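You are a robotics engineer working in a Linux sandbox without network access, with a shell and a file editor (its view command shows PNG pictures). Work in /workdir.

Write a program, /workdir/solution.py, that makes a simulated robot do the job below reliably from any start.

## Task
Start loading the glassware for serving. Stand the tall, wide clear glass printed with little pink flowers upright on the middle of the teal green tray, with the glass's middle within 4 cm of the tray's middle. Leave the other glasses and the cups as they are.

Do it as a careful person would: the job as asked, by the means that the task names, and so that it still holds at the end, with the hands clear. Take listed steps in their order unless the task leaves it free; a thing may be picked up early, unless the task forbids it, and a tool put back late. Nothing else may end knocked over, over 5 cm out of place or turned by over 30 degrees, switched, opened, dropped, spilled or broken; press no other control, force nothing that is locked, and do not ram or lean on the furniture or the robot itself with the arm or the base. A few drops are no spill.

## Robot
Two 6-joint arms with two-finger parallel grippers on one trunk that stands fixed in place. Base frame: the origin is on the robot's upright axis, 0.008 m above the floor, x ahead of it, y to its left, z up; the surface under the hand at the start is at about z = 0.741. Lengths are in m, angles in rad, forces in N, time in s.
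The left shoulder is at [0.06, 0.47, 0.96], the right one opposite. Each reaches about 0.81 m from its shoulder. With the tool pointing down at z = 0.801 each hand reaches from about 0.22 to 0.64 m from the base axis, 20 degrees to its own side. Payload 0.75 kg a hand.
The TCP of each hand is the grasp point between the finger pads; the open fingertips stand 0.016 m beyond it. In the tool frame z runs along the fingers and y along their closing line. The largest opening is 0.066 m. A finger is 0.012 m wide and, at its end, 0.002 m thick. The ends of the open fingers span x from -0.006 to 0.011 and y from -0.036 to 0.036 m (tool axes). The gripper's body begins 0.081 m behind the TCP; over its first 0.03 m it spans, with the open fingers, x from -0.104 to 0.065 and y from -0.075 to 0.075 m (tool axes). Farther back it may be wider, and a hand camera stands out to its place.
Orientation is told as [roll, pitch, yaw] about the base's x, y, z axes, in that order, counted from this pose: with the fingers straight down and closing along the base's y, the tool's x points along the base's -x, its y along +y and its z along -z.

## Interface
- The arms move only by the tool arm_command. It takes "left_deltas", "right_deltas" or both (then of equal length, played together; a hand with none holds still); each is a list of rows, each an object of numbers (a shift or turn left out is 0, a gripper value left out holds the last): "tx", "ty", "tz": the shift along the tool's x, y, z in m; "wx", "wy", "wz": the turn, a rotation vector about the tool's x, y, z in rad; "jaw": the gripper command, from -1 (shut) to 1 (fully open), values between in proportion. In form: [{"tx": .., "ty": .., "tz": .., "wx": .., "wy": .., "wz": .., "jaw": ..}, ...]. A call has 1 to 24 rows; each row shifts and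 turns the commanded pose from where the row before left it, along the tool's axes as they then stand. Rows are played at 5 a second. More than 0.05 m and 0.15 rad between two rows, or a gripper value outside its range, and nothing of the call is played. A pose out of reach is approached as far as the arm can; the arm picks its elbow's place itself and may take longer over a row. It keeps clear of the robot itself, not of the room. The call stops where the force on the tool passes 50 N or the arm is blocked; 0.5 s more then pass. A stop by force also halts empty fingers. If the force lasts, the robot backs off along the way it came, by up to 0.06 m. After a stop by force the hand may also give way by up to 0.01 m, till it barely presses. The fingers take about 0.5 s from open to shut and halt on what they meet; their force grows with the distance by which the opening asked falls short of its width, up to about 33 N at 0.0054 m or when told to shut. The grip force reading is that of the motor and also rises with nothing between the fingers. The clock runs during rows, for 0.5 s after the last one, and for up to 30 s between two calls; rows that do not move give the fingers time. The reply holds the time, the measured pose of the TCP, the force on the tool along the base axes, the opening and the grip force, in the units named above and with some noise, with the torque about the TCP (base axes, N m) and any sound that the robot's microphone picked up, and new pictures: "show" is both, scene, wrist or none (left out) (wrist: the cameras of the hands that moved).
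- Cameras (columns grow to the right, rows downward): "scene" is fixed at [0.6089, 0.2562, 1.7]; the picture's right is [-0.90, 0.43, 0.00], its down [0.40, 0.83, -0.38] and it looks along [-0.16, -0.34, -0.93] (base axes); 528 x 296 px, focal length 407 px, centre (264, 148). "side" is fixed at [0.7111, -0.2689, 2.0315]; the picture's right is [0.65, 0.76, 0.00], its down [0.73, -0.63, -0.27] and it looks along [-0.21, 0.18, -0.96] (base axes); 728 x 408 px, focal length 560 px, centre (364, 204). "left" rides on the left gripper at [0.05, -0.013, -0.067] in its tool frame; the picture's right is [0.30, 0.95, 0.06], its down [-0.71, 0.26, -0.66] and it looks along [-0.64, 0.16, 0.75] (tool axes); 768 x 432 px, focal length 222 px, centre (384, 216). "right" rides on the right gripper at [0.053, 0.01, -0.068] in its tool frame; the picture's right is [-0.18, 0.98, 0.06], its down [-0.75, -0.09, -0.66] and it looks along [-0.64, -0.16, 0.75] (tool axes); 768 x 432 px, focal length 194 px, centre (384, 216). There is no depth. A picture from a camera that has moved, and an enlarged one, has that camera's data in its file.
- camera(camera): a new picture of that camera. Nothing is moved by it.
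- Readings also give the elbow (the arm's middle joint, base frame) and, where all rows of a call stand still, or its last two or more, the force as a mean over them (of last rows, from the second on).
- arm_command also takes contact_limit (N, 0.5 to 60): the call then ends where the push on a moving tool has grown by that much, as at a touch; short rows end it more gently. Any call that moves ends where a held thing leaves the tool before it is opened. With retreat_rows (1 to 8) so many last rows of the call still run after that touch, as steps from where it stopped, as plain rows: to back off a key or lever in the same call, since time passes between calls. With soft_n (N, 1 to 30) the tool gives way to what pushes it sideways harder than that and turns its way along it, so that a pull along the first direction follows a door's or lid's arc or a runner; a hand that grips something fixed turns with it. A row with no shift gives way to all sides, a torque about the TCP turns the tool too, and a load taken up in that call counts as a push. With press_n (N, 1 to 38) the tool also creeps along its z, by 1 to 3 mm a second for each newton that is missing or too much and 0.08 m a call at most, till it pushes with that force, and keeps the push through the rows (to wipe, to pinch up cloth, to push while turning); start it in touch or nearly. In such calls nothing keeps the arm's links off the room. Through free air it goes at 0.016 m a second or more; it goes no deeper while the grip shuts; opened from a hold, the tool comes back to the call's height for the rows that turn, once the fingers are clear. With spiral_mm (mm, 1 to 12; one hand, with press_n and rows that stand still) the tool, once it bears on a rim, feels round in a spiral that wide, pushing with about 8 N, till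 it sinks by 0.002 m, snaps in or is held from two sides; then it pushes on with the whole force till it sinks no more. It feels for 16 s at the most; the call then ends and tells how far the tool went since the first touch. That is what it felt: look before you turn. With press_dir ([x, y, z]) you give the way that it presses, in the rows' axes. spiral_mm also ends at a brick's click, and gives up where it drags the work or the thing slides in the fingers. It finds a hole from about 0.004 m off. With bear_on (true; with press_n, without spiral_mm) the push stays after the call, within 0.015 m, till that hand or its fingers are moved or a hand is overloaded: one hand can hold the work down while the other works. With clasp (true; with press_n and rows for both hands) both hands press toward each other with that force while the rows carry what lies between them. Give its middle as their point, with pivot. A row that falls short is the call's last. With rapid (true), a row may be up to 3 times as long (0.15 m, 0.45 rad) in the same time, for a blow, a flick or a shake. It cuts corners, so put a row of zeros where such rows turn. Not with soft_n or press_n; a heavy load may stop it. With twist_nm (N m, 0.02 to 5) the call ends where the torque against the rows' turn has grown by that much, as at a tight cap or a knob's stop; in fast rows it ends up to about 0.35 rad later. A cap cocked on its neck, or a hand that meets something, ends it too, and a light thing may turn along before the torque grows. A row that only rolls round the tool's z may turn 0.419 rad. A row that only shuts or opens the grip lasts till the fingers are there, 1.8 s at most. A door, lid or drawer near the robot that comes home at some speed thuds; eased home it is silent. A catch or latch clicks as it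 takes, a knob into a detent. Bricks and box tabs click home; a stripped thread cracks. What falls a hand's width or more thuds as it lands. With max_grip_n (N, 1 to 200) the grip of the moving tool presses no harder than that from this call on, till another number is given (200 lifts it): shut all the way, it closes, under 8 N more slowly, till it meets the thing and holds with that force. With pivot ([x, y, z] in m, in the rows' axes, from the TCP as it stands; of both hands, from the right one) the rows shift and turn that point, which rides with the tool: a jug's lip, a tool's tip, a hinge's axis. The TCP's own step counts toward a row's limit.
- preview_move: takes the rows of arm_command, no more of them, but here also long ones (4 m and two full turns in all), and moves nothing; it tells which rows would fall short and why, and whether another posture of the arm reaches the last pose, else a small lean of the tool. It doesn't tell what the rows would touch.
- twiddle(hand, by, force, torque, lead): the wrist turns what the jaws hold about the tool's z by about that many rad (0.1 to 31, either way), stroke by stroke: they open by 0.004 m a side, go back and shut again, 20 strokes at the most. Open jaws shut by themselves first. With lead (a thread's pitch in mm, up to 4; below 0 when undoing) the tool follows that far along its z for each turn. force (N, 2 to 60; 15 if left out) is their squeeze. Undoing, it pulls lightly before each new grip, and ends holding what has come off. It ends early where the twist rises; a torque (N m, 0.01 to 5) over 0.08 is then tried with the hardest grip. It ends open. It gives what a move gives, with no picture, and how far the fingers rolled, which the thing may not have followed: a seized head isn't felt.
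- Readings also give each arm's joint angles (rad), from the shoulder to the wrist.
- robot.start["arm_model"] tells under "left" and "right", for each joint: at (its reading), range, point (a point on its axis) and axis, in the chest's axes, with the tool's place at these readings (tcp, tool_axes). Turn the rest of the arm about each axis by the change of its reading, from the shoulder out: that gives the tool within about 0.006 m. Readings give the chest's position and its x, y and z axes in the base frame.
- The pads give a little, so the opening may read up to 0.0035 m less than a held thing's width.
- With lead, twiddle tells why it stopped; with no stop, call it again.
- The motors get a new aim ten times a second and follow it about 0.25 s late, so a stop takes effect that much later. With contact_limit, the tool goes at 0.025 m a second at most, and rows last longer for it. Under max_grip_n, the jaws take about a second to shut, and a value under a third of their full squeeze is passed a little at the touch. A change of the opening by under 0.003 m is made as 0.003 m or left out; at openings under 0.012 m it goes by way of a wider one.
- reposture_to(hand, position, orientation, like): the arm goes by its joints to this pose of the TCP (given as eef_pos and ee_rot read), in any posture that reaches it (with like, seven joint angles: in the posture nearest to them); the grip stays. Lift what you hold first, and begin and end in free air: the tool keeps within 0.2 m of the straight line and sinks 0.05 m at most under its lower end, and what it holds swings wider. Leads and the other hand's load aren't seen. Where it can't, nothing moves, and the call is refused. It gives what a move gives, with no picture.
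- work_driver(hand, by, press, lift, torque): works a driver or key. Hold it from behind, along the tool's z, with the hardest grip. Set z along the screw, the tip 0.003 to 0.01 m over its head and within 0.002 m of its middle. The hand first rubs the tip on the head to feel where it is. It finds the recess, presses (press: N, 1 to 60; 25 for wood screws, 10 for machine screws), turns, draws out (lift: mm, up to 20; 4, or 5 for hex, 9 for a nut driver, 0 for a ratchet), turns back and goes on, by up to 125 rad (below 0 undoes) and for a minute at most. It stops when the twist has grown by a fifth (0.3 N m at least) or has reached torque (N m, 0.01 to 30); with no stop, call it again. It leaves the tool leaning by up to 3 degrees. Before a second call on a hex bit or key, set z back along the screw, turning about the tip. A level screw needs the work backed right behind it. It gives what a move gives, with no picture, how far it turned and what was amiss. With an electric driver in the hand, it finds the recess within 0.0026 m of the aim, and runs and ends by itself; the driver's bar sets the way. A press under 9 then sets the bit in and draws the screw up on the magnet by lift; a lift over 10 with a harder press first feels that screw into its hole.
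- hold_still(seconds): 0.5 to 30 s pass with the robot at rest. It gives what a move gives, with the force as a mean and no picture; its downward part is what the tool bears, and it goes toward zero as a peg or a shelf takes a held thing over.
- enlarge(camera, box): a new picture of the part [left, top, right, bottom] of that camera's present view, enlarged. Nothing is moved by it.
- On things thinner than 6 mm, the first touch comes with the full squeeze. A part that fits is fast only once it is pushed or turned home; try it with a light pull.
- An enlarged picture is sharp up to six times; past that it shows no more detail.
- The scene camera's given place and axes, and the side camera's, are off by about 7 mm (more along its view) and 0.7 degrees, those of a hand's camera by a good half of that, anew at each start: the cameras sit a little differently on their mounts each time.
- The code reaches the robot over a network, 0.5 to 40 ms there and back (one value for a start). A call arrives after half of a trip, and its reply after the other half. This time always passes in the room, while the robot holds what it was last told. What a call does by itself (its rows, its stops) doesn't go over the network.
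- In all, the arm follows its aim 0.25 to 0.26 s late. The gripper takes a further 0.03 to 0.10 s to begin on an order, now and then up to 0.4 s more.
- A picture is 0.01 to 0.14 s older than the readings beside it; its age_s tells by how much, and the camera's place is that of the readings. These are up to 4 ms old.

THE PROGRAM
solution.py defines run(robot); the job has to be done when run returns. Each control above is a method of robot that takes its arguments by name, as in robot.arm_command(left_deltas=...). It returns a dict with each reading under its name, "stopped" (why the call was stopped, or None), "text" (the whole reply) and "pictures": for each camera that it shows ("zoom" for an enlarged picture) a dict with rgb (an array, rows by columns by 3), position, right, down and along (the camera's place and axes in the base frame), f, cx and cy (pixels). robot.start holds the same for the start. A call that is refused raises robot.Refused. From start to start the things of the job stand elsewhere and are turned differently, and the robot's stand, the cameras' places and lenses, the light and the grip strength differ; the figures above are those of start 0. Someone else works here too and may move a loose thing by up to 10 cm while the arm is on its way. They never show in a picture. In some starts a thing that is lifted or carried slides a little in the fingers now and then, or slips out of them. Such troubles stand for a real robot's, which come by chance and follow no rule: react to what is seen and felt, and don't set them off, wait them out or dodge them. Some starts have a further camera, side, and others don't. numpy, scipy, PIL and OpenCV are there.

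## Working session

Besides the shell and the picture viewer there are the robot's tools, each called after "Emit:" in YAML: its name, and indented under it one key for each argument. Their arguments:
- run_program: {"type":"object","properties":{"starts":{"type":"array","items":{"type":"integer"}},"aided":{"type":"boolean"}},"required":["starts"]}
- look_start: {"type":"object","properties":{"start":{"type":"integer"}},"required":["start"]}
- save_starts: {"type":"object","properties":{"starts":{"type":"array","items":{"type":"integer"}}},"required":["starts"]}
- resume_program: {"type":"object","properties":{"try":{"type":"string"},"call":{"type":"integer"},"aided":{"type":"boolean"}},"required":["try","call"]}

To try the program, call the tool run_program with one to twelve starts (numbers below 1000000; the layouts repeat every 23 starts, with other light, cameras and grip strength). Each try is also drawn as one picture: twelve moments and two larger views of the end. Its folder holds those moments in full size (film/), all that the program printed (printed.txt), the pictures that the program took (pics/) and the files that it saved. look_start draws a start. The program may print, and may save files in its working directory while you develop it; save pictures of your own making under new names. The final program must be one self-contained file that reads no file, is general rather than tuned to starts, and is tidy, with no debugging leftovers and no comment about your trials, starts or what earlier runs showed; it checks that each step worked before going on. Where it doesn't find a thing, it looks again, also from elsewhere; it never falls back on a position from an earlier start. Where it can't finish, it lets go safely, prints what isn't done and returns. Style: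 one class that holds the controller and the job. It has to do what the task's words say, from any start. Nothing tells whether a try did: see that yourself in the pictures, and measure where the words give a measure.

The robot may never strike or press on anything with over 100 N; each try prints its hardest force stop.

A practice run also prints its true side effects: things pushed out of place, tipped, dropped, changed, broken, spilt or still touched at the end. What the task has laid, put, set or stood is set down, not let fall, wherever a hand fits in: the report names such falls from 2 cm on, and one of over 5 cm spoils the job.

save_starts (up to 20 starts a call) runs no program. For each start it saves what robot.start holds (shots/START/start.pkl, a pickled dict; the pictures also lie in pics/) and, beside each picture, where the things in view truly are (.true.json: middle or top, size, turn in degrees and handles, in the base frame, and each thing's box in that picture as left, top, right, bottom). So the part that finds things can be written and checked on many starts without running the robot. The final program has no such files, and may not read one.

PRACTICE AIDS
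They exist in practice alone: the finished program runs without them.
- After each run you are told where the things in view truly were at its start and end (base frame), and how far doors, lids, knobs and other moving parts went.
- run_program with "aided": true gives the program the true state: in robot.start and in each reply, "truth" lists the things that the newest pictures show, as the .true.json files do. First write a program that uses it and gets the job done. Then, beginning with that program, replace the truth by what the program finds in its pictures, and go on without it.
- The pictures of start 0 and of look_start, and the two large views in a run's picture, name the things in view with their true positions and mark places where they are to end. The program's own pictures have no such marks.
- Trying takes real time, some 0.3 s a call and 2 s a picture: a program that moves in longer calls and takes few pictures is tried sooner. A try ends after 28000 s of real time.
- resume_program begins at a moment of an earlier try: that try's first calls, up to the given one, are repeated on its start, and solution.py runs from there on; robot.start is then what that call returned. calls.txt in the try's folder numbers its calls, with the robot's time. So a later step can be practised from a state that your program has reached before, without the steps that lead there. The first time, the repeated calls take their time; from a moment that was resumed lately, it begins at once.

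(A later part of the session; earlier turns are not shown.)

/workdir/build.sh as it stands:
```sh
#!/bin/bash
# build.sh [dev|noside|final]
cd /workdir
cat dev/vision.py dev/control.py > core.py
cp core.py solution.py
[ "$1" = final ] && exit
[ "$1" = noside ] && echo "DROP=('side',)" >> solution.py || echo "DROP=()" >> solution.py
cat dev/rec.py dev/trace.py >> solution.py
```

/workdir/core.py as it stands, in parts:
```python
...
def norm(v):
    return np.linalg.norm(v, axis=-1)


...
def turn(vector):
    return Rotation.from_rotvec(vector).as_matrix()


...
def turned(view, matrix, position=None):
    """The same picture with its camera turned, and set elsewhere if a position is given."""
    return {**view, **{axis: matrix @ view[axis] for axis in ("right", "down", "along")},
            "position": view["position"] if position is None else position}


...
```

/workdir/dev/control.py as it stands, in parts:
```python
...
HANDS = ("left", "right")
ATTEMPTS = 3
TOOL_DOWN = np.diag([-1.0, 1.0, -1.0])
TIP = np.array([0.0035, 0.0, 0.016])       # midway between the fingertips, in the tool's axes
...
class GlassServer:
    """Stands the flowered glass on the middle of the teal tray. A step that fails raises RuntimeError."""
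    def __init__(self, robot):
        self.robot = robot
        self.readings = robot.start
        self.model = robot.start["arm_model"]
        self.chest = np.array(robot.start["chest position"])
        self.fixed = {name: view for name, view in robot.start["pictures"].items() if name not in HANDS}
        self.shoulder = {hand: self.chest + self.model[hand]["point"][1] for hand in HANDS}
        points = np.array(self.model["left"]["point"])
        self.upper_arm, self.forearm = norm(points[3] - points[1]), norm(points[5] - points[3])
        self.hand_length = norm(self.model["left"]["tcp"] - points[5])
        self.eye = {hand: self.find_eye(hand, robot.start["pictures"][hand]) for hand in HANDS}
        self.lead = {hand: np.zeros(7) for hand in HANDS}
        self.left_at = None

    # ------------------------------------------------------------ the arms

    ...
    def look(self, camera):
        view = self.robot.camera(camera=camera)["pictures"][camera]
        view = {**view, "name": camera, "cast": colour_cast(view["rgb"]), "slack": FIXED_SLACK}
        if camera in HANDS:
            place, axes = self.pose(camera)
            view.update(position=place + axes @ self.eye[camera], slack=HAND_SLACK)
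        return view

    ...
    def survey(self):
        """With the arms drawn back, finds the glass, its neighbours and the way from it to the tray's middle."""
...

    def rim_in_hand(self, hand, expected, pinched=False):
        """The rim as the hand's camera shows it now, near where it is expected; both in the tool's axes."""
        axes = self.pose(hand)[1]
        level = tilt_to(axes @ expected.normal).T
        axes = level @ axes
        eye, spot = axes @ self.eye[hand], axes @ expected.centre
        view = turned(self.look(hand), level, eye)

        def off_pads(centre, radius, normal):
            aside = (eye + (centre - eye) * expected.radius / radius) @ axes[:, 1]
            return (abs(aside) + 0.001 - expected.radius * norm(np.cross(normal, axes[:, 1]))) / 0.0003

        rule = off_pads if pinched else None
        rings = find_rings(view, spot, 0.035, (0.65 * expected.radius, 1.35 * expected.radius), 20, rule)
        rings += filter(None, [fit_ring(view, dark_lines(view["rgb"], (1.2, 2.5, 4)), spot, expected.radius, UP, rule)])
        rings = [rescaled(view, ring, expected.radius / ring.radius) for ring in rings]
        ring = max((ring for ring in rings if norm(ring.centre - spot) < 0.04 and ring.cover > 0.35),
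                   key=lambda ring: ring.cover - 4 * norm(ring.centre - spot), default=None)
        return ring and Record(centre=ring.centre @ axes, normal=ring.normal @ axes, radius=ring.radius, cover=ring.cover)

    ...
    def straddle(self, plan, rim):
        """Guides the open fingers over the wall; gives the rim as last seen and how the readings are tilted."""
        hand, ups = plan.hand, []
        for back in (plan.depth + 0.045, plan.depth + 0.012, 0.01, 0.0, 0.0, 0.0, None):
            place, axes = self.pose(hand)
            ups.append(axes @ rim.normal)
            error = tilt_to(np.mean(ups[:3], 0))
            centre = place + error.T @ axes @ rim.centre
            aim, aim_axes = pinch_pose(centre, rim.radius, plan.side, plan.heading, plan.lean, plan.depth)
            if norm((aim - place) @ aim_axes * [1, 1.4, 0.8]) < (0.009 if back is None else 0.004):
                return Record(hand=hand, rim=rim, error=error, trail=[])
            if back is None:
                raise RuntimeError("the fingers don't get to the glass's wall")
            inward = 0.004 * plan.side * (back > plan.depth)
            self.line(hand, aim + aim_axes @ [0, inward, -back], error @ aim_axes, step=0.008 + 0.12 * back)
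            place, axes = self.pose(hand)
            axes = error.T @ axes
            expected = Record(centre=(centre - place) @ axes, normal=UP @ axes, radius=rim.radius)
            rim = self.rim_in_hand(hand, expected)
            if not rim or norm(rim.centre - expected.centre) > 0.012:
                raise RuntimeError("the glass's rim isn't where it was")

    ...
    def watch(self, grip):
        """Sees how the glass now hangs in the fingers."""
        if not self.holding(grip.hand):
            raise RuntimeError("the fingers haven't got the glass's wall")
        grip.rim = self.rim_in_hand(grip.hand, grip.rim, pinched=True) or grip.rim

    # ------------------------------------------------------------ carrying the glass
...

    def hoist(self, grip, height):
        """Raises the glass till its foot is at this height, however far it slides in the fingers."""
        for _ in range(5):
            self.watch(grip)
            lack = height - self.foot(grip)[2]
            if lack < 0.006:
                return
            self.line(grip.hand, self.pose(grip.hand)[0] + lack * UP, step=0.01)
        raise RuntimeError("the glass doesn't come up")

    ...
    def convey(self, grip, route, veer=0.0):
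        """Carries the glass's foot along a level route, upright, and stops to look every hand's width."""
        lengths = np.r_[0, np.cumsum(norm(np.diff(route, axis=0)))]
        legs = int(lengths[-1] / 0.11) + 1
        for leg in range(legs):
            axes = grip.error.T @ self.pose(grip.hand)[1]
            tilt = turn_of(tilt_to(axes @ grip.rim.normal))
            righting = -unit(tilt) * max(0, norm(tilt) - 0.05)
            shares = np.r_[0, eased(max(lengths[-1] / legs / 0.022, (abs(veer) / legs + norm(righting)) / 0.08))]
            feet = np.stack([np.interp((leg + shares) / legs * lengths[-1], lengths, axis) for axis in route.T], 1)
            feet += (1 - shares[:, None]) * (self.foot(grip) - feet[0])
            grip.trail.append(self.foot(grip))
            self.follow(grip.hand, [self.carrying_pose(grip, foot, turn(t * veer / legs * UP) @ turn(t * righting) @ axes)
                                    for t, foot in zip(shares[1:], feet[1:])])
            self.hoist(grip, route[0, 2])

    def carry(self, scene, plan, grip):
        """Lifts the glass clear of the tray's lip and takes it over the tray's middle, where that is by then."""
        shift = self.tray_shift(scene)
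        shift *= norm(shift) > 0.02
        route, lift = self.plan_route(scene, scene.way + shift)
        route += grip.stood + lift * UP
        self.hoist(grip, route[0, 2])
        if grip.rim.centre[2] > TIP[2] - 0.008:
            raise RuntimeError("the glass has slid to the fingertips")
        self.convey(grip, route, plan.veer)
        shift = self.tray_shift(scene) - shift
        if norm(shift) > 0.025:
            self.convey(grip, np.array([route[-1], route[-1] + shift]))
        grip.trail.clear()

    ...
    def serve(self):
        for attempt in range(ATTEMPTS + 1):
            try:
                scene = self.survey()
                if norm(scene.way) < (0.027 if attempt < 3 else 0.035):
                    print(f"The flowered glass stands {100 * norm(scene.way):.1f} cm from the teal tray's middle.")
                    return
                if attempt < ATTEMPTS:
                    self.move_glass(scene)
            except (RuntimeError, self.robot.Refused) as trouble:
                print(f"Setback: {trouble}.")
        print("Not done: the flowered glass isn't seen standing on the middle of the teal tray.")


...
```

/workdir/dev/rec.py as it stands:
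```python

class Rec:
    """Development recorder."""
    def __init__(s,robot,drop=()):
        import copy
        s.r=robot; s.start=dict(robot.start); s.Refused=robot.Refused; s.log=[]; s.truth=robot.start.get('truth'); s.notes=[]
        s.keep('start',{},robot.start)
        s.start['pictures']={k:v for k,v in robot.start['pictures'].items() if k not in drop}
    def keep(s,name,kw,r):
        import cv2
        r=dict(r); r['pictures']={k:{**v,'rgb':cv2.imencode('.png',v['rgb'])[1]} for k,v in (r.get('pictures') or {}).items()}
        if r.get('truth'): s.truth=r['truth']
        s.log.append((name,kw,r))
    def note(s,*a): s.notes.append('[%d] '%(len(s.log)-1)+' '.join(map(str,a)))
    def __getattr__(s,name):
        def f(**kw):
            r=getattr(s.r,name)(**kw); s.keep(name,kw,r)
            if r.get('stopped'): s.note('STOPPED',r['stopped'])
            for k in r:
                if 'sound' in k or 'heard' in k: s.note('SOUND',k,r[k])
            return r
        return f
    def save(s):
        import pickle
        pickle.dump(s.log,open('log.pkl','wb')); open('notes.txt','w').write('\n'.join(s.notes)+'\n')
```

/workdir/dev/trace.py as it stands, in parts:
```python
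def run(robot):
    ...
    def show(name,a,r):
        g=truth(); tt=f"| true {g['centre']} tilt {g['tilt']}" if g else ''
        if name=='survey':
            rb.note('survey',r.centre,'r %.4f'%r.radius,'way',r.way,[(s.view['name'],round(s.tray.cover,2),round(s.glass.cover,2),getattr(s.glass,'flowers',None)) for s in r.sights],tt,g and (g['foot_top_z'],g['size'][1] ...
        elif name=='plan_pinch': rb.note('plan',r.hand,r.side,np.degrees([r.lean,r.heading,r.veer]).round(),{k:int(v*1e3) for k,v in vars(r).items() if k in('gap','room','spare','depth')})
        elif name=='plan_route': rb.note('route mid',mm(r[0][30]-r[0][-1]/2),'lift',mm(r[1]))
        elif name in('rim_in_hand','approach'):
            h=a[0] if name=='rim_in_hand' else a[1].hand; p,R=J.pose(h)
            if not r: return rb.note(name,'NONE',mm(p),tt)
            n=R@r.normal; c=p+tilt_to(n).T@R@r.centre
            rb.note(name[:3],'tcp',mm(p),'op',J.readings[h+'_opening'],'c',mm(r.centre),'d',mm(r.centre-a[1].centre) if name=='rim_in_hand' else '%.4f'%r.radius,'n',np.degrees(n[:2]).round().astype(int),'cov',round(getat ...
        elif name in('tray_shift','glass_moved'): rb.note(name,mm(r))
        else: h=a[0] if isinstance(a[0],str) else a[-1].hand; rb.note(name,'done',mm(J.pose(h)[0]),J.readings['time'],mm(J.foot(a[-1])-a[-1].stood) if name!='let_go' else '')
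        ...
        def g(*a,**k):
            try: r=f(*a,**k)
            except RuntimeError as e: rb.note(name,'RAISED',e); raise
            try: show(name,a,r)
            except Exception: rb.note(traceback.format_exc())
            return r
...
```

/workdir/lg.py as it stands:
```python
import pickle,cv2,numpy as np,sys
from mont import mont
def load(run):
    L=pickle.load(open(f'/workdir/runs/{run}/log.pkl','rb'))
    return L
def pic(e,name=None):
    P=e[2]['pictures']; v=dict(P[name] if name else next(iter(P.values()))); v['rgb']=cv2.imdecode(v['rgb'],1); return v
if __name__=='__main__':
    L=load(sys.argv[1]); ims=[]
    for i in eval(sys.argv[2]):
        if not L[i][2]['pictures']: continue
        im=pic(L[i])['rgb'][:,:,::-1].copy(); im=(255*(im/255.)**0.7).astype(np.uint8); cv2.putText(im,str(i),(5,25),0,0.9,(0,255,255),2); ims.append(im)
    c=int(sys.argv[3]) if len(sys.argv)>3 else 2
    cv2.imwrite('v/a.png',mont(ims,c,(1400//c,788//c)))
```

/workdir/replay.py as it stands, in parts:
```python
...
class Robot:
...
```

Emit:
run_program:
  starts: [1,2,4,5,8,17]
  aided: true

```text
start 1: the program ran to its end; ended at 146 s after 94 calls; force stops 0; side effects: none; picture: runs/010_start1/film.png
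truly, at the start (base frame, m): floral glass middle [0.393, -0.061, 0.727], turned 28.0 degrees; tray green top [0.618, 0.107, 0.67], turned 89.0 degrees; slim glass middle [0.398, -0.143, 0.732], turned -21.0 degrees; faceted glass middle [0.399, -0.21, 0.723], turned 54.0 degrees; plastic cup middle [0.327, -0.269, 0.713], turned -54.0 degrees; mint plastic cup middle [0.457, -0.3, 0.713], turned -111.0 degrees; plain highball glass middle [0.347, 0.01, 0.731], turned -21.0 degrees; pale grey plastic cup middle [0.521, -0.339, 0.713], turned 89.0 degrees; short glass middle [0.365, 0.262, 0.708], turned 100.0 degrees; dimpled glass middle [0.486, 0.295, 0.705], turned 104.0 degrees; tray middle [0.616, -0.15, 0.677], turned 89.0 degrees; plastic cup middle [0.428, -0.385, 0.713], turned -71.0 degrees; short glass middle [0.369, 0.167, 0.708], turned 122.0 degrees; short glass middle [0.377, 0.368, 0.708], turned 104.0 degrees; short glass middle [0.358, 0.087, 0.708], turned 123.0 degrees; dimpled glass middle [0.466, 0.382, 0.705], turned 104.0 degrees
truly, at the end (base frame, m): floral glass middle [0.623, 0.096, 0.73], turned 26.0 degrees; tray green top [0.618, 0.107, 0.67], turned 89.0 degrees; water jug middle [0.327, 0.69, 0.746], turned 59.0 degrees; coaster middle [0.302, 0.563, 0.669], turned 98.0 degrees; dimpled glass middle [0.412, 0.461, 0.705], turned 79.0 degrees; short glass middle [0.377, 0.368, 0.708], turned 104.0 degrees
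Setback: the left arm was stopped in row 4 (left hand): the held thing left the tool; the commanded pose is now the measured one.
The flowered glass stands 1.4 cm from the teal tray's middle.

start 2: the program ran to its end; ended at 101 s after 67 calls; force stops 0; side effects: none; picture: runs/010_start2/film.png
truly, at the start (base frame, m): floral glass middle [0.421, -0.048, 0.779], turned 35.0 degrees; tray green top [0.648, 0.128, 0.716], turned 89.0 degrees; slim glass middle [0.386, -0.13, 0.784], turned -18.0 degrees; faceted glass middle [0.412, -0.21, 0.774], turned 54.0 degrees; short glass middle [0.425, 0.168, 0.758], turned 104.0 degrees; short glass middle [0.338, 0.132, 0.758], turned 130.0 degrees; short glass middle [0.371, 0.283, 0.758], turned 66.0 degrees; plain highball glass middle [0.357, 0.026, 0.783], turned -21.0 degrees; plastic cup middle [0.355, -0.296, 0.763], turned -153.0 degrees; mint plastic cup middle [0.474, -0.306, 0.763], turned -111.0 degrees; dimpled glass middle [0.508, 0.33, 0.755], turned 104.0 degrees; short glass middle [0.348, 0.389, 0.758], turned 65.0 degrees; dimpled glass middle [0.487, 0.423, 0.755], turned 104.0 degrees; pale grey plastic cup middle [0.542, -0.349, 0.763], turned 89.0 degrees; plastic cup middle [0.442, -0.397, 0.763], turned -71.0 degrees; tray middle [0.644, -0.147, 0.723], turned 89.0 degrees
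truly, at the end (base frame, m): floral glass middle [0.65, 0.119, 0.783], turned 24.0 degrees; tray green top [0.648, 0.128, 0.716], turned 89.0 degrees; short glass middle [0.348, 0.389, 0.758], turned 65.0 degrees; dimpled glass middle [0.429, 0.508, 0.755], turned 79.0 degrees; water jug middle [0.34, 0.753, 0.801], turned 59.0 degrees; coaster middle [0.312, 0.617, 0.715], turned 98.0 degrees; plastic cup middle [0.442, -0.397, 0.763], turned -71.0 degrees; dimpled glass middle [0.487, 0.423, 0.755], turned 104.0 degrees; short glass middle [0.371, 0.283, 0.758], turned 66.0 degrees; coaster middle [0.451, 0.618, 0.715], turned 89.0 degrees; dimpled glass middle [0.526, 0.519, 0.755], turned 54.0 degrees; plastic cup middle [0.355, -0.296, 0.763], turned -153.0 degrees; navy plastic cup middle [0.525, -0.444, 0.763], turned -111.0 degrees
The flowered glass stands 0.9 cm from the teal tray's middle.

start 4: the program ran to its end; ended at 83 s after 63 calls; force stops 0; side effects: none; picture: runs/010_start4/film.png
truly, at the start (base frame, m): floral glass middle [0.402, -0.059, 0.708], turned 41.0 degrees; tray green top [0.587, 0.127, 0.652], turned 95.0 degrees; slim glass middle [0.404, -0.135, 0.713], turned -14.0 degrees; faceted glass middle [0.366, -0.21, 0.704], turned 84.0 degrees; plain highball glass middle [0.339, 0.006, 0.712], turned -14.0 degrees; plastic cup middle [0.366, -0.293, 0.693], turned -108.0 degrees; mint plastic cup middle [0.478, -0.278, 0.693], turned -104.0 degrees; dimpled glass middle [0.441, 0.292, 0.687], turned 111.0 degrees; short glass middle [0.37, 0.169, 0.69], turned 112.0 degrees; short glass middle [0.333, 0.259, 0.69], turned 130.0 degrees; pale grey plastic cup middle [0.543, -0.308, 0.693],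 turned 96.0 degrees; plastic cup middle [0.46, -0.363, 0.693], turned -64.0 degrees; dimpled glass middle [0.553, 0.316, 0.687], turned 18.0 degrees; dimpled glass middle [0.413, 0.372, 0.687], turned 111.0 degrees; short glass middle [0.326, 0.092, 0.69], turned 91.0 degrees; short glass middle [0.329, 0.35, 0.69], turned 111.0 degrees
truly, at the end (base frame, m): floral glass middle [0.584, 0.124, 0.712], turned 48.0 degrees; tray green top [0.587, 0.127, 0.652], turned 95.0 degrees; water jug middle [0.246, 0.651, 0.726], turned 66.0 degrees; coaster middle [0.237, 0.527, 0.651], turned 105.0 degrees; dimpled glass middle [0.352, 0.442, 0.687], turned 86.0 degrees; plastic cup middle [0.366, -0.293, 0.693], turned -108.0 degrees; coaster middle [0.36, 0.543, 0.651], turned 96.0 degrees
The flowered glass stands 0.4 cm from the teal tray's middle.

start 5: the program ran to its end; ended at 86 s after 59 calls; force stops 0; side effects: none; picture: runs/010_start5/film.png
truly, at the start (base frame, m): floral glass middle [0.436, -0.028, 0.819], turned 7.0 degrees; tray green top [0.69, 0.14, 0.753], turned 85.0 degrees; slim glass middle [0.417, -0.119, 0.826], turned -26.0 degrees; short glass middle [0.423, 0.127, 0.798], turned 99.0 degrees; plain highball glass middle [0.377, 0.057, 0.824], turned -26.0 degrees; short glass middle [0.46, 0.198, 0.798], turned 99.0 degrees; faceted glass middle [0.404, -0.215, 0.815], turned 12.0 degrees; short glass middle [0.453, 0.315, 0.798], turned 123.0 degrees; plastic cup middle [0.339, -0.302, 0.799], turned -100.0 degrees; mint plastic cup middle [0.467, -0.3, 0.799], turned -116.0 degrees; dimpled glass middle [0.562, 0.358, 0.794], turned 99.0 degrees; plastic cup middle [0.425, -0.391, 0.799], turned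 -76.0 degrees; short glass middle [0.388, 0.465, 0.798], turned 122.0 degrees; pale grey plastic cup middle [0.533, -0.35, 0.799], turned 84.0 degrees; dimpled glass middle [0.548, 0.456, 0.794], turned 99.0 degrees; tray middle [0.69, 0.14, 0.76], turned 85.0 degrees
truly, at the end (base frame, m): floral glass middle [0.695, 0.143, 0.824], turned -1.0 degrees; tray green top [0.69, 0.14, 0.753], turned 85.0 degrees; plastic cup middle [0.339, -0.302, 0.799], turned -100.0 degrees; short glass middle [0.388, 0.465, 0.798], turned 122.0 degrees; plastic cup middle [0.425, -0.391, 0.799], turned -76.0 degrees; faceted glass middle [0.404, -0.215, 0.815], turned 12.0 degrees; mint plastic cup middle [0.467, -0.3, 0.799], turned -116.0 degrees; dimpled glass middle [0.496, 0.55, 0.794], turned 74.0 degrees; coaster middle [0.385, 0.675, 0.751], turned 93.0 degrees; navy plastic cup middle [0.506, -0.447, 0.799], turned -116.0 degrees; slim glass middle [0.417, -0.119, 0.826], turned -26.0 degrees; short glass middle [0.453, 0.315, 0.798], turned 123.0 degrees; pale grey plastic cup middle [0.533, -0.35, 0.799], turned 84.0 degrees; water jug middle [0.427, 0.814, 0.846], turned 54.0 degrees; dimpled glass middle [0.548, 0.456, 0.794], turned 99.0 degrees
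The flowered glass stands 0.7 cm from the teal tray's middle.

start 8: the program ran to its end; ended at 112 s after 74 calls; force stops 0; side effects: none; picture: runs/010_start8/film.png
truly, at the start (base frame, m): floral glass middle [0.382, -0.093, 0.791], turned 36.0 degrees; tray green top [0.608, 0.106, 0.729], turned 93.0 degrees; slim glass middle [0.39, -0.184, 0.796], turned -16.0 degrees; faceted glass middle [0.397, -0.256, 0.787], turned 59.0 degrees; short glass middle [0.379, 0.127, 0.771], turned 109.0 degrees; short glass middle [0.356, 0.053, 0.771], turned 109.0 degrees; plain highball glass middle [0.322, -0.021, 0.795], turned -16.0 degrees; short glass middle [0.352, 0.276, 0.771], turned 109.0 degrees; mint plastic cup middle [0.447, -0.346, 0.775], turned -131.0 degrees; plastic cup middle [0.335, -0.367, 0.775], turned -49.0 degrees; dimpled glass middle [0.45, 0.298, 0.767], turned 109.0 degrees; pale grey plastic cup middle [0.54, -0.386, 0.775], turned 94.0 degrees; plastic cup middle [0.443, -0.443, 0.775], turned -66.0 degrees; short glass middle [0.28, 0.4, 0.771], turned 148.0 degrees; dimpled glass middle [0.421, 0.39, 0.767], turned 109.0 degrees; dimpled glass middle [0.554, 0.315, 0.767], turned 34.0 degrees
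truly, at the end (base frame, m): floral glass middle [0.618, 0.105, 0.795], turned 30.0 degrees; tray green top [0.608, 0.106, 0.729], turned 93.0 degrees; water jug middle [0.246, 0.713, 0.817], turned 64.0 degrees; dimpled glass middle [0.355, 0.472, 0.767], turned 84.0 degrees; short glass middle [0.28, 0.4, 0.771], turned 148.0 degrees; coaster middle [0.229, 0.573, 0.728], turned 103.0 degrees; coaster middle [0.369, 0.586, 0.728], turned 94.0 degrees; dimpled glass middle [0.453, 0.492, 0.767], turned 59.0 degrees; dimpled glass middle [0.421, 0.39, 0.767], turned 109.0 degrees; plastic cup middle [0.335, -0.367, 0.775], turned -49.0 degrees; short glass middle [0.352, 0.276, 0.771], turned 109.0 degrees; plastic cup middle [0.443, -0.443, 0.775], turned -66.0 degrees; dimpled glass middle [0.45, 0.298, 0.767], turned 109.0 degrees; dimpled glass middle [0.542, 0.419, 0.767], turned 109.0 degrees
Setback: the glass's rim isn't where it was.
The flowered glass stands 1.0 cm from the teal tray's middle.

start 17: the program ran to its end; ended at 70 s after 52 calls; force stops 0; side effects: none; picture: runs/010_start17/film.png
truly, at the start (base frame, m): floral glass middle [0.336, 0.858, 0.827], turned 121.0 degrees; tray green top [0.13, 1.093, 0.765], turned -180.0 degrees; plain highball glass middle [0.26, 0.797, 0.832], turned 72.0 degrees
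truly, at the end (base frame, m): floral glass middle [0.134, 1.108, 0.832], turned 119.0 degrees; tray green top [0.13, 1.094, 0.765], turned -180.0 degrees
The flowered glass stands 1.6 cm from the teal tray's middle.
```

```bash
cd /workdir && cat > notes.sh <<'E'
#!/bin/bash
# notes.sh [grep pattern] [run number] [starts...]
cd /workdir/runs; P=${1:-.}; N=${2:-$(ls | tail -1 | cut -c1-3)}; shift; shift
D=$(ls -d ${N}_* | sort -t t -k3 -n); [ -n "$1" ] && D=$(for s in "$@"; do echo ${N}_start$s; done)
for d in $D; do echo "== $d"; grep -E "$P" $d/notes.txt | sed -E 's/ +/ /g; s/\[ /[/g; s/err \|/|/; s/0\.([0-9]{3})([],])/\1\2/g; s/, /,/g; s/ true//; s/rim tcp //'; done
E
./notes.sh . 010 1 8; ./notes.sh "plan|op 0.00|shift|done" 010 4 5 17
```

```text
== 010_start1
[9] survey [0.392 -0.06 791] r 0.0380 way [0.219 0.167 -0. ] [('side',1.0,1.0,14),('scene',1.0,0.92,26)] | [393,-061,727] tilt 0 ([667,787],0.0385)
[9] plan left 1 [15. -78. -5.] {'depth': 36,'gap': 16,'room': 27,'spare': 1}
[15] glass_moved 0
[15] app tcp [345 -43 891] op 0.0399 c [-5 34 111] d 0.0383 n [-3 0] cov 0 err [-4 -2 -2] | [393,-061,727] tilt 0
[17] [350 -52 844] op 0.0399 c [-4 31 64] d [-2 0 0] n [-3 -1] cov 0.8 err [-4 -4 -1] | [393,-061,727] tilt 0
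[19] [352 -64 814] op 0.0399 c [-1 34 33] d [-1 0 0] n [-3 -1] cov 0.75 err [-4 -4 -1] | [393,-061,727] tilt 0
[21] [353 -74 776] op 0.0399 c [-1 39 -6] d [0 1 1] n [-3 -1] cov 0.77 err [-3 -4 -1] | [393,-061,727] tilt 0
[23] [357 -78 768] op 0.0399 c [2 36 -16] d [0 0 0] n [-3 -1] cov 0.85 err [-3 -4 -1] | [393,-061,727] tilt 0
[25] [358 -78 768] op 0.0037 c [0 37 -16] d [-2 0 0] n [-3 0] cov 0.67 err [-4 -4 0] | [395,-063,727] tilt 0
[27] tray_shift [0 0 0]
[27] route mid [-18 -20 0] lift 44
[28] [358 -78 768] op 0.0037 c [0 37 -16] d [0 0 1] n [-3 -1] cov 0.65 err [-3 -4 0] | [395,-063,727] tilt 0
[30] [355 -74 805] op 0.0024 c [3 37 0] d [3 0 16] n [-1 1] cov 0.6 | [392,-0.06,746] tilt 2
[31] STOPPED stopped in row 4 (left hand): the held thing left the tool; the commanded pose is now the measured one
[31] carry RAISED the left arm was stopped in row 4 (left hand): the held thing left the tool; the commanded pose is now the measured one
[34] let_go done [339 -54 948] 59.9 
[41] survey [0.339 -0.082 791] r 0.0380 way [0.273 0.189 -0. ] [('side',1.0,1.0,10),('scene',1.0,0.87,28)] | [339,-082,727] tilt 0 ([667,787],0.0385)
[41] plan left 1 [15. -73. -0.] {'depth': 36,'gap': 31,'room': 27,'spare': 0}
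[47] glass_moved 0
[47] app tcp [288 -69 888] op 0.0399 c [-6 36 106] d 0.0383 n [-3 -1] cov 0 err [-4 -3 0] | [339,-082,727] tilt 0
[49] [292 -80 849] op 0.0399 c [-2 34 67] d [-1 0 0] n [-3 -1] cov 0.8 err [-4 -4 0] | [339,-082,727] tilt 0
[51] [298 -88 814] op 0.0399 c [-2 34 31] d [-1 0 0] n [-3 0] cov 0.73 err [-4 -4 0] | [339,-082,727] tilt 0
[53] [302 -99 776] op 0.0399 c [0 37 -8] d [0 0 0] n [-3 0] cov 0.8 err [-3 -5 0] | [339,-082,727] tilt 0
[55] [303 -100 769] op 0.0399 c [0 37 -15] d [0 0 0] n [-3 -1] cov 0.67 err [-3 -5 0] | [339,-082,727] tilt 0
[57] [304 -102 769] op 0.0043 c [-1 37 -16] d [0 0 -1] n [-3 -1] cov 0.7 | [341,-083,727] tilt 1
[59] tray_shift [-1 0 0]
[59] route mid [-27 -35 0] lift 44
[60] [304 -102 769] op 0.0043 c [-1 37 -15] d [0 0 0] n [-3 -1] cov 0.65 | [341,-083,727] tilt 1
[62] [302 -96 803] op 0.0043 c [-1 37 -15] d [0 0 0] n [-2 -2] cov 0.78 | [338,-078,761] tilt 1
[64] [302 -96 816] op 0.0043 c [-1 37 -16] d [0 0 0] n [-2 -1] cov 0.68 | [338,-078,773] tilt 1
[66] [379 -69 820] op 0.0043 c [-1 37 -15] d [0 0 1] n [-2 -1] cov 0.67 | [415,-052,778] tilt 1
[68] [448 -20 808] op 0.0043 c [-1 37 -15] d [0 0 0] n [-2 -2] cov 0.67 err [-2 -4 -1] | [483,-003,767] tilt 0
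[70] [447 -19 813] op 0.0043 c [-1 37 -15] d [0 0 0] n [-1 -2] cov 0.72 | [482,-002,772] tilt 1
[72] [515 28 816] op 0.0043 c [-1 37 -15] d [0 0 0] n [-1 -2] cov 0.67 | [0.55,045,775] tilt 1
[74] [579 83 817] op 0.0043 c [-1 37 -16] d [0 0 -1] n [-2 0] cov 0.72 | [615,099,777] tilt 2
[76] tray_shift [0 0 0]
[76] carry done [579 83 817] 118.2 [274 183 47]
[84] set_down done [584 80 771] 127.6 [281 179 1]
[87] let_go done [564 104 896] 133.8 
[94] survey [0.622 0.098 792] r 0.0382 way [-0.01 0.01 -0. ] [('side',1.0,1.0,7),('scene',0.98,0.93,27)] | [623,096,0.73] tilt 0 ([0.67,0.79],0.0385)
== 010_start8
[8] survey [0.371 -0.088 857] r 0.0415 way [0.224 0.195 -0. ] [('side',1.0,0.95,14),('scene',0.92,0.98,9)] | [382,-093,791] tilt 0 ([725,856],0.042)
[8] plan left -1 [15. -21. 17.] {'depth': 36,'gap': 15,'room': 20,'spare': 9}
[13] glass_moved 0
[13] app tcp [372 -30 955] op 0.0399 c [-2 -45 107] d 0.0416 n [-1 -1] cov 0 err [-4 4 -2] | [382,-093,791] tilt 0
[15] rim_in_hand NONE [376 -43 916] | [333,-109,791] tilt 0
[17] let_go done [352 -26 1031] 36.5 
[23] survey [0.321 -0.105 854] r 0.0417 way [0.275 0.21 -0. ] [('side',1.0,1.0,10),('scene',0.97,0.98,11)] | [333,-109,791] tilt 0 ([725,856],0.042)
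[23] plan left 1 [15. -86. 1.] {'depth': 36,'gap': 18,'room': 19,'spare': 12}
[29] glass_moved 0
[29] app tcp [275 -84 951] op 0.0399 c [-3 49 104] d 0.0416 n [-2 -1] cov 0 err [-1 2 -2] | [333,-109,791] tilt 0
[31] [287 -91 914] op 0.0399 c [-3 40 67] d [0 1 0] n [-2 -1] cov 0.82 err [0 2 -3] | [333,-109,791] tilt 0
[33] [294 -101 882] op 0.0399 c [-1 36 33] d [0 1 0] n [-2 -1] cov 0.73 err [0 2 -3] | [333,-109,791] tilt 0
[35] [293 -113 843] op 0.0399 c [0 43 -7] d [0 1 1] n [-1 -2] cov 0.63 err [1 1 -3] | [333,-109,791] tilt 0
[37] [295 -115 836] op 0.0399 c [1 41 -15] d [0 0 0] n [-1 -2] cov 0.73 err [1 2 -3] | [333,-109,791] tilt 0
[39] [297 -117 835] op 0.0042 c [-2 41 -14] d [-2 0 1] n [-4 -5] cov 0.63 | [337,-114,792] tilt 3
[41] tray_shift [0 0 0]
[41] route mid [-28 -40 0] lift 46
[42] [297 -117 835] op 0.0042 c [-2 41 -14] d [0 0 0] n [-4 -4] cov 0.62 | [337,-114,792] tilt 3
[44] [295 -114 874] op 0.0042 c [-2 40 -15] d [-1 -1 -1] n [-3 -3] cov 0.7 | [335,-0.11,831] tilt 2
[46] [376 -73 881] op 0.0042 c [-3 40 -16] d [0 0 -1] n [-3 -2] cov 0.75 | [415,-069,837] tilt 2
[48] [444 -18 879] op 0.0038 c [-2 41 -15] d [1 1 1] n [-1 2] cov 0.72 | [483,-016,834] tilt 2
[50] [512 48 880] op 0.0038 c [-2 41 -15] d [0 0 0] n [-1 2] cov 0.67 | [552,0.05,835] tilt 3
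[52] [578 105 880] op 0.0038 c [-2 41 -15] d [0 0 -1] n [-1 2] cov 0.73 | [617,107,835] tilt 3
[54] tray_shift [-2 0 0]
[54] carry done [578 105 880] 86.3 [277 207 46]
[62] set_down done [578 103 841] 94.7 [278 204 6]
[65] let_go done [565 129 964] 100.9 
[74] survey [0.606 0.107 854] r 0.0421 way [-0.01 -0.003 -0. ] [('scene',0.97,0.9,None),('side',1.0,1.0,15)] | [618,105,795] tilt 0 ([729,0.86],0.042)
== 010_start4
[11] plan left -1 [10. -18. 4.] {'depth': 36,'gap': 19,'room': 11,'spare': 5}
[27] [412 -32 748] op 0.0036 c [1 -37 -17] d [1 1 -1] n [-2 -3] cov 0.7 err [-7 -4 1] | [404,-059,708] tilt 0
[29] tray_shift [0 0 0]
[30] [412 -32 748] op 0.0036 c [-1 -36 -14] d [-2 0 2] n [-4 -4] cov 0.7 err [-4 -4 -1] | [404,-059,708] tilt 0
[32] [410 -27 783] op 0.0036 c [-2 -37 -16] d [-1 -1 -2] n [-6 -1] cov 0.68 | [0.4,-054,743] tilt 1
[34] [410 -28 792] op 0.0036 c [-2 -37 -16] d [0 0 0] n [-6 -1] cov 0.7 | [0.4,-054,752] tilt 1
[36] [462 35 791] op 0.0036 c [-2 -37 -15] d [0 0 1] n [-4 -2] cov 0.63 err [-2 -5 -1] | [453,007,751] tilt 0
[38] [524 94 796] op 0.0036 c [-1 -37 -15] d [0 0 0] n [-3 -2] cov 0.7 | [516,065,758] tilt 1
[40] [587 155 792] op 0.0036 c [-2 -37 -16] d [0 0 -1] n [-5 0] cov 0.65 | [579,125,754] tilt 2
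[42] tray_shift [0 0 0]
[42] carry done [587 155 792] 56.6 [186 179 46]
[51] set_down done [590 154 751] 65.7 [190 177 4]
[54] let_go done [570 164 869] 71.5 
== 010_start5
[10] plan left 1 [30. -53. -5.] {'depth': 36,'gap': 14,'room': 49,'spare': -21}
[25] [402 -60 877] op 0.0054 c [-1 44 -13] d [2 -2 -1] n [0 0] cov 0.62 err [0 -1 3] | [433,-029,819] tilt 0
[27] tray_shift [0 0 0]
[28] [402 -60 877] op 0.0054 c [-1 44 -13] d [0 0 0] n [0 0] cov 0.6 err [0 -1 3] | [433,-029,819] tilt 0
[30] [402 -57 917] op 0.0054 c [2 44 -11] d [4 0 2] n [2 7] cov 0.7 | [429,-029,855] tilt 5
[32] [402 -57 928] op 0.0054 c [2 44 -11] d [0 0 0] n [2 6] cov 0.72 | [0.43,-0.03,866] tilt 5
[34] [486 1 927] op 0.0051 c [5 44 -5] d [2 1 6] n [2 4] cov 0.65 | [518,029,864] tilt 4
[36] [574 58 931] op 0.0051 c [4 44 -6] d [0 0 -1] n [1 3] cov 0.7 | [606,085,869] tilt 3
[38] [651 115 931] op 0.0054 c [4 44 -7] d [0 -1 -1] n [-2 6] cov 0.68 | [686,0.14,0.87] tilt 5
[40] tray_shift [-1 0 0]
[40] carry done [651 115 931] 59.6 [255 161 49]
[47] set_down done [654 113 880] 68.0 [261 157 -2]
[50] let_go done [609 152 981] 74.6 
== 010_start17
[6] plan left 1 [10. 35. -2.] {'depth': 36,'gap': 29,'room': 145,'spare': 9}
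[22] [357 828 872] op 0.0036 c [-2 42 -17] d [-2 1 -2] n [0 -1] cov 0.65 err [-2 -1 -1] | [335,861,828] tilt 0
[24] tray_shift [0 0 0]
[25] [357 828 872] op 0.0036 c [-2 42 -18] d [0 0 0] n [0 -1] cov 0.72 err [-2 -1 -1] | [335,861,828] tilt 0
[27] [357 826 915] op 0.0036 c [-2 42 -17] d [0 0 0] n [1 0] cov 0.68 | [335,859,871] tilt 1
[29] [295 908 921] op 0.0036 c [-1 42 -17] d [0 0 0] n [1 1] cov 0.72 err [-2 -2 0] | [273,942,876] tilt 0
[31] [226 989 917] op 0.0036 c [-2 42 -18] d [0 0 -1] n [0 0] cov 0.65 | [205,1.022,871] tilt 1
[33] [154 1067 920] op 0.0036 c [-2 42 -18] d [0 0 -1] n [-1 0] cov 0.65 | [134,1.101,873] tilt 1
[35] tray_shift [-1 0 0]
[35] carry done [154 1067 920] 43.7 [-200 239 47]
[43] set_down done [155 1072 883] 52.2 [-198 247 11]
[46] let_go done [146 1054 1007] 58.0 
```

```bash
cd /workdir && cat > tl.py <<'E'
import sys,lg,numpy as np
L=lg.load(sys.argv[1]); h=sys.argv[3] if len(sys.argv)>3 else 'left'
for i in eval(sys.argv[2]):
    n,kw,r=L[i]; g=[t for t in r.get('truth') or [] if t['name']=='floral glass']
    t=' '.join(l for l in r['text'].split('\n') if not l.startswith(('left','right','time','chest','truth')))
    print(i,n[:3],len(kw.get(h+'_deltas',[])),r.get('time'),r.get(h+'_eef_pos'),r.get(h+'_opening'),r.get(h+'_gripper_force'),g and (g[0]['centre'],g[0]['tilt']),t[:110])
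E
python3 tl.py 010_start1 "range(24,40)"; python3 tl.py 009_start1 "range(24,30)";  python3 tl.py 009_start17 "range(17,24)"; python3 tl.py 009_start4 "range(28,34)"; python3 tl.py 010_start8 "range(10,17)"
```

```text
24 arm 5 45.8 [0.3581, -0.0782, 0.7678] 0.0037 30.8 ([0.395, -0.063, 0.727], 0) 
25 cam 0 None None None None ([0.395, -0.063, 0.727], 0) taken
26 cam 0 None None None None ([0.395, -0.063, 0.727], 0) taken
27 cam 0 None None None None ([0.395, -0.063, 0.727], 0) taken
28 cam 0 None None None None ([0.395, -0.063, 0.727], 0) taken
29 arm 7 50.8 [0.3548, -0.0736, 0.8046] 0.0024 31.2 ([0.392, -0.06, 0.746], 2) 
30 cam 0 None None None None ([0.392, -0.06, 0.746], 2) taken
31 arm 4 53.7 [0.3559, -0.0766, 0.8346] 0.0 23.9 ([0.339, -0.084, 0.728], 2) stopped in row 4 (left hand): the held thing left the tool; the commanded pose is now the measured one
32 arm 7 56.4 [0.3564, -0.0768, 0.8347] 0.0399 0.1 ([0.339, -0.082, 0.727], 0) 
33 arm 8 58.6 [0.3481, -0.0666, 0.8882] 0.0399 0.1 ([0.339, -0.082, 0.727], 0) 
34 arm 4 59.9 [0.3386, -0.0538, 0.9477] 0.0399 0.0 ([0.339, -0.082, 0.727], 0) 
35 arm 24 65.3 [0.3876, 0.4722, 1.032] 0.0399 0.1 ([0.339, -0.082, 0.727], 0) 
36 arm 15 68.8 [0.2294, 0.5726, 1.073] 0.0399 0.0 ([0.339, -0.082, 0.727], 0) 
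37 cam 0 None None None None ([0.339, -0.082, 0.727], 0) taken
38 cam 0 None None None None ([0.339, -0.082, 0.727], 0) taken
39 enl 0 None None None None ([0.339, -0.082, 0.727], 0) 2.90 times; it has an f, cx and cy of its own
24 arm 4 44.5 [0.3524, -0.0755, 0.7762] 0.0024 31.0 ([0.391, -0.061, 0.727], 1) 
25 cam 0 None None None None ([0.391, -0.061, 0.727], 1) taken
26 arm 6 47.1 [0.3455, -0.0707, 0.8092] 0.0024 30.9 ([0.381, -0.055, 0.738], 4) 
27 cam 0 None None None None ([0.38, -0.055, 0.738], 4) taken
28 arm 17 51.3 [0.5198, 0.0546, 0.8201] 0.0 24.5 ([0.419, -0.022, 0.709], 72) stopped in row 12 (left hand): the held thing left the tool; the commanded pose is now the measured one
29 arm 6 53.2 [0.5199, 0.0543, 0.8186] 0.0264 0.1 ([0.419, -0.022, 0.709], 72) 
17 arm 4 26.5 [0.358, 0.8154, 0.8848] 0.0032 33.2 ([0.335, 0.85, 0.828], 2) 
18 cam 0 None None None None ([0.335, 0.85, 0.828], 2) taken
19 arm 6 29.0 [0.3567, 0.8219, 0.9136] 0.004 29.6 ([0.333, 0.849, 0.835], 7) 
20 cam 0 None None None None ([0.33, 0.851, 0.837], 4) taken
21 arm 19 34.0 [0.1618, 1.0572, 0.9182] 0.0029 33.1 ([0.137, 1.087, 0.84], 5) 
22 cam 0 None None None None ([0.137, 1.087, 0.84], 5) taken
23 arm 1 35.5 [0.162, 1.0592, 0.9159] 0.0029 32.9 ([0.136, 1.091, 0.839], 3) 
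28 arm 4 42.6 [0.4066, -0.0119, 0.7665] 0.0034 27.1 ([0.396, -0.038, 0.708], 1) 
29 cam 0 None None None None ([0.396, -0.038, 0.708], 1) taken
30 arm 5 44.9 [0.4023, -0.0126, 0.7945] 0.0025 27.9 ([0.391, -0.039, 0.721], 3) 
31 cam 0 None None None None ([0.391, -0.039, 0.721], 3) taken
32 arm 16 49.5 [0.5805, 0.1719, 0.7991] 0.0023 28.3 ([0.571, 0.139, 0.729], 2) 
33 cam 0 None None None None ([0.571, 0.139, 0.729], 2) taken
10 arm 12 27.7 [0.3717, -0.0303, 0.9554] 0.0399 0.0 ([0.382, -0.093, 0.791], 0) 
11 cam 0 None None None None ([0.382, -0.093, 0.791], 0) taken
12 enl 0 None None None None ([0.382, -0.093, 0.791], 0) 2.74 times; it has an f, cx and cy of its own
13 cam 0 None None None None ([0.382, -0.093, 0.791], 0) taken
14 arm 4 32.2 [0.3762, -0.0432, 0.9155] 0.0399 0.1 ([0.333, -0.109, 0.791], 0) 
15 cam 0 None None None None ([0.333, -0.109, 0.791], 0) taken
16 arm 8 35.2 [0.3651, -0.0353, 0.9729] 0.0399 0.1 ([0.333, -0.109, 0.791], 0) 
```

View /workdir/runs/010_start1/film.png

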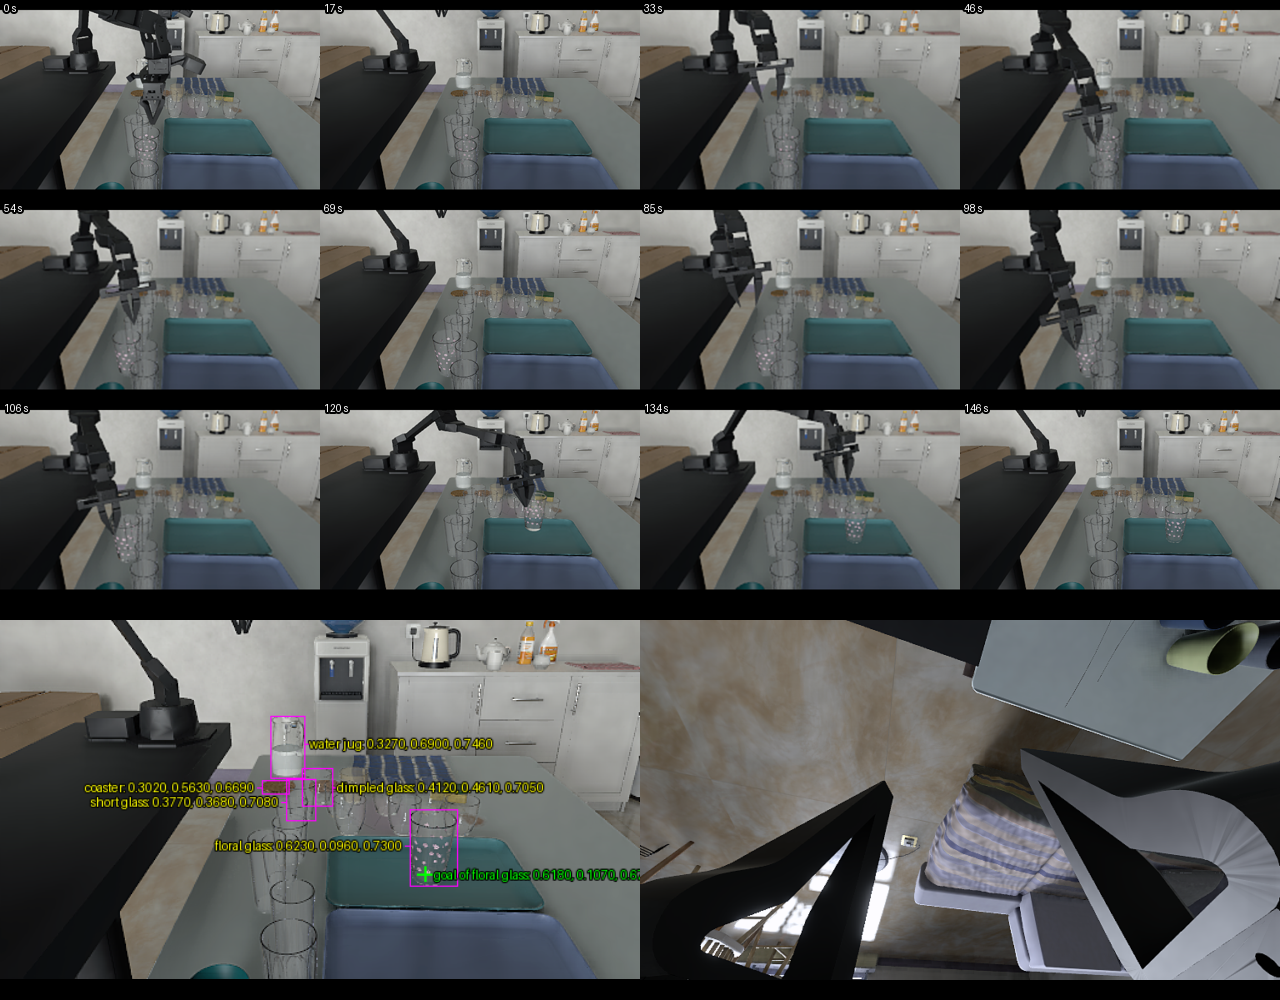

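```bash
cd /workdir && python3 - <<'E'
c=open('dev/control.py').read()
c=c.replace('''        grip.rim = self.rim_in_hand(grip.hand, grip.rim, pinched=True) or grip.rim
''','''        view, was = self.look(grip.hand), grip.rim
        found = [self.rim_in_hand(view, was, pinched=True)]
        if not found[0] or found[0].cover < was.cover - 0.08:
            found += [self.rim_in_hand(view, Record(**{**vars(was), "normal": turn([0, swing, 0]) @ was.normal}), True)
                      for swing in (-0.6, -0.4, -0.2, 0.2, 0.4, 0.6)]
        grip.rim = max(filter(None, found), key=lambda rim: rim.cover - 0.15 * norm(rim.normal - was.normal), default=was)
''')
c=c.replace('''    def rim_in_hand(self, hand, expected, pinched=False):
        """The rim as the hand's camera shows it now, near where it is expected; both in the tool's axes."""
''','''    def rim_in_hand(self, view, expected, pinched=False):
        """The rim as a hand's present view shows it, near where it is expected; both in the tool's axes."""
        hand = view["name"]
''').replace('view = turned(self.look(hand), level, eye)','view = turned(view, level, eye)').replace('self.rim_in_hand(hand, expected)','self.rim_in_hand(self.look(hand), expected)')
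c=c.replace('''        self.hoist(grip, route[0, 2])
        if grip.rim.centre[2] > TIP[2] - 0.008:
            raise RuntimeError("the glass has slid to the fingertips")
''','''        self.hoist(grip, route[0, 2], least_depth=0.6 * (TIP - grip.rim.centre)[2] if self.choosy else 0.006)
''')
c=c.replace('''    def hoist(self, grip, height):
        """Raises the glass till its foot is at this height, however far it slides in the fingers."""
        for _ in range(5):
            self.watch(grip)
''','''    def hoist(self, grip, height, least_depth=-np.inf):
        """Raises the glass till its foot is at this height, making up for what it slides in the fingers."""
        for _ in range(5):
            self.watch(grip)
            if (TIP - grip.rim.centre)[2] < least_depth:
                raise RuntimeError("the glass has slid toward the fingertips and needs a new grip")
''')
c=c.replace('''        self.left_at = None
''','''        self.left_at = None
        self.choosy = True
''').replace('''            try:
                scene = self.survey()
                if norm(scene.way) < (0.027 if attempt < 3 else 0.035):''','''            self.choosy = attempt < ATTEMPTS - 2
            try:
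                scene = self.survey()
                if norm(scene.way) < (0.027 if self.choosy else 0.035):''').replace('ATTEMPTS = 3','ATTEMPTS = 6')
open('dev/control.py','w').write(c)
t=open('dev/trace.py').read()
t=t.replace("h=a[0] if name=='rim_in_hand'","h=a[0]['name'] if name=='rim_in_hand'")
open('dev/trace.py','w').write(t)
E
./build.sh dev; cat > rp4.py <<'E'
import pickle,cv2,numpy as np,replay,time
from core import *
np.set_printoptions(precision=0,suppress=True)
D=pickle.load(open('v/rims.pkl','rb'))
rb=replay.Robot('009_start8'); J=GlassServer(rb)
d=[d for d in D if (d['s'],d['i'])==(8,26)][0]
rb.i=25; J.readings=rb.L[25][2]; was=J.rim_in_hand(J.look('left'),d['res'],True)
for i in (25,27):
  rb.i=i; J.readings=rb.L[i][2]; v=J.look('left')
  for sw in (0,-0.6,-0.4,-0.2,0.2,0.4,0.6):
    r=J.rim_in_hand(v,Record(**{**vars(was),'normal':turn([0,sw,0])@was.normal}),True)
    print(i,sw,r and (r.centre*1e3,round(r.cover,2),np.degrees(np.arccos(r.normal@was.normal)).round()))
E
python3 rp4.py; python3 lg.py 009_start8 "[26,28]" 2
```

```text
25 0 (array([ -3.,  40., -11.]), 0.65, np.float64(0.0))
25 -0.6 (array([ -1.,  40., -10.]), 0.57, np.float64(36.0))
25 -0.4 (array([ -2.,  41., -10.]), 0.6, np.float64(27.0))
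25 -0.2 (array([ -4.,  40., -13.]), 0.6, np.float64(5.0))
25 0.2 (array([ -3.,  39., -11.]), 0.62, np.float64(0.0))
25 0.4 (array([ -0.,  40., -12.]), 0.6, np.float64(23.0))
25 0.6 None
27 0 (array([  5.,  40., -16.]), 0.55, np.float64(7.0))
27 -0.6 (array([ 2., 40., 19.]), 0.78, np.float64(37.0))
27 -0.4 (array([ 2., 40., 20.]), 0.78, np.float64(37.0))
27 -0.2 (array([ 2., 40., 19.]), 0.77, np.float64(37.0))
27 0.2 (array([ 10.,  41., -14.]), 0.47, np.float64(17.0))
27 0.4 (array([-2., 41., -3.]), 0.38, np.float64(18.0))
27 0.6 None
```

View /workdir/v/a.png

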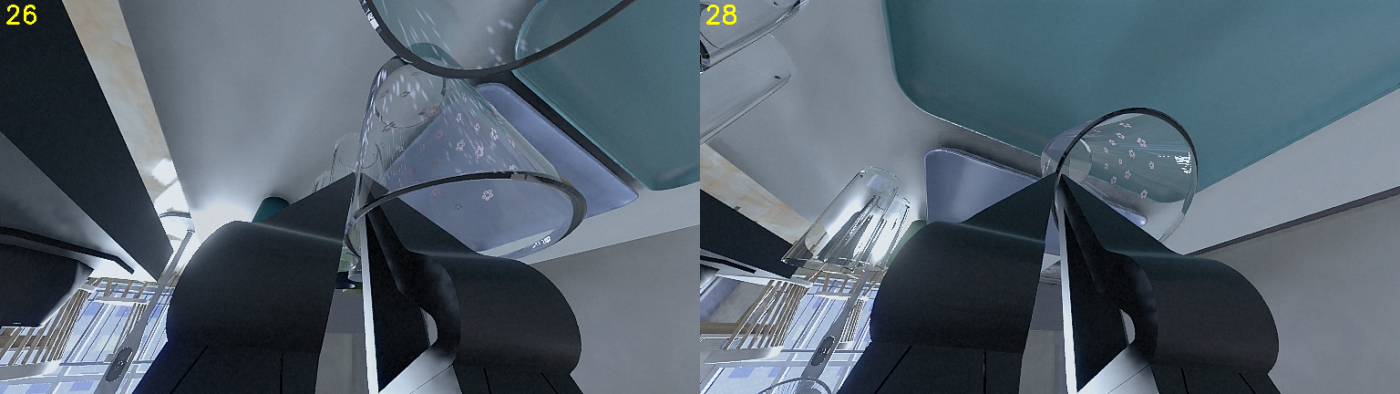

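```bash
cd /workdir && python3 - <<'E'
c=open('dev/control.py').read()
c=c.replace('rim.cover - 0.15 * norm','rim.cover - 0.25 * norm')
c=c.replace('''        if norm(shift) > 0.025:
            self.convey(grip, np.array([route[-1], route[-1] + shift]))
''','''        self.convey(grip, np.array([route[-1], route[-1] + shift * (norm(shift) > 0.02)]))
''')
open('dev/control.py','w').write(c)
E
./build.sh dev
```

```text
(no output)
```

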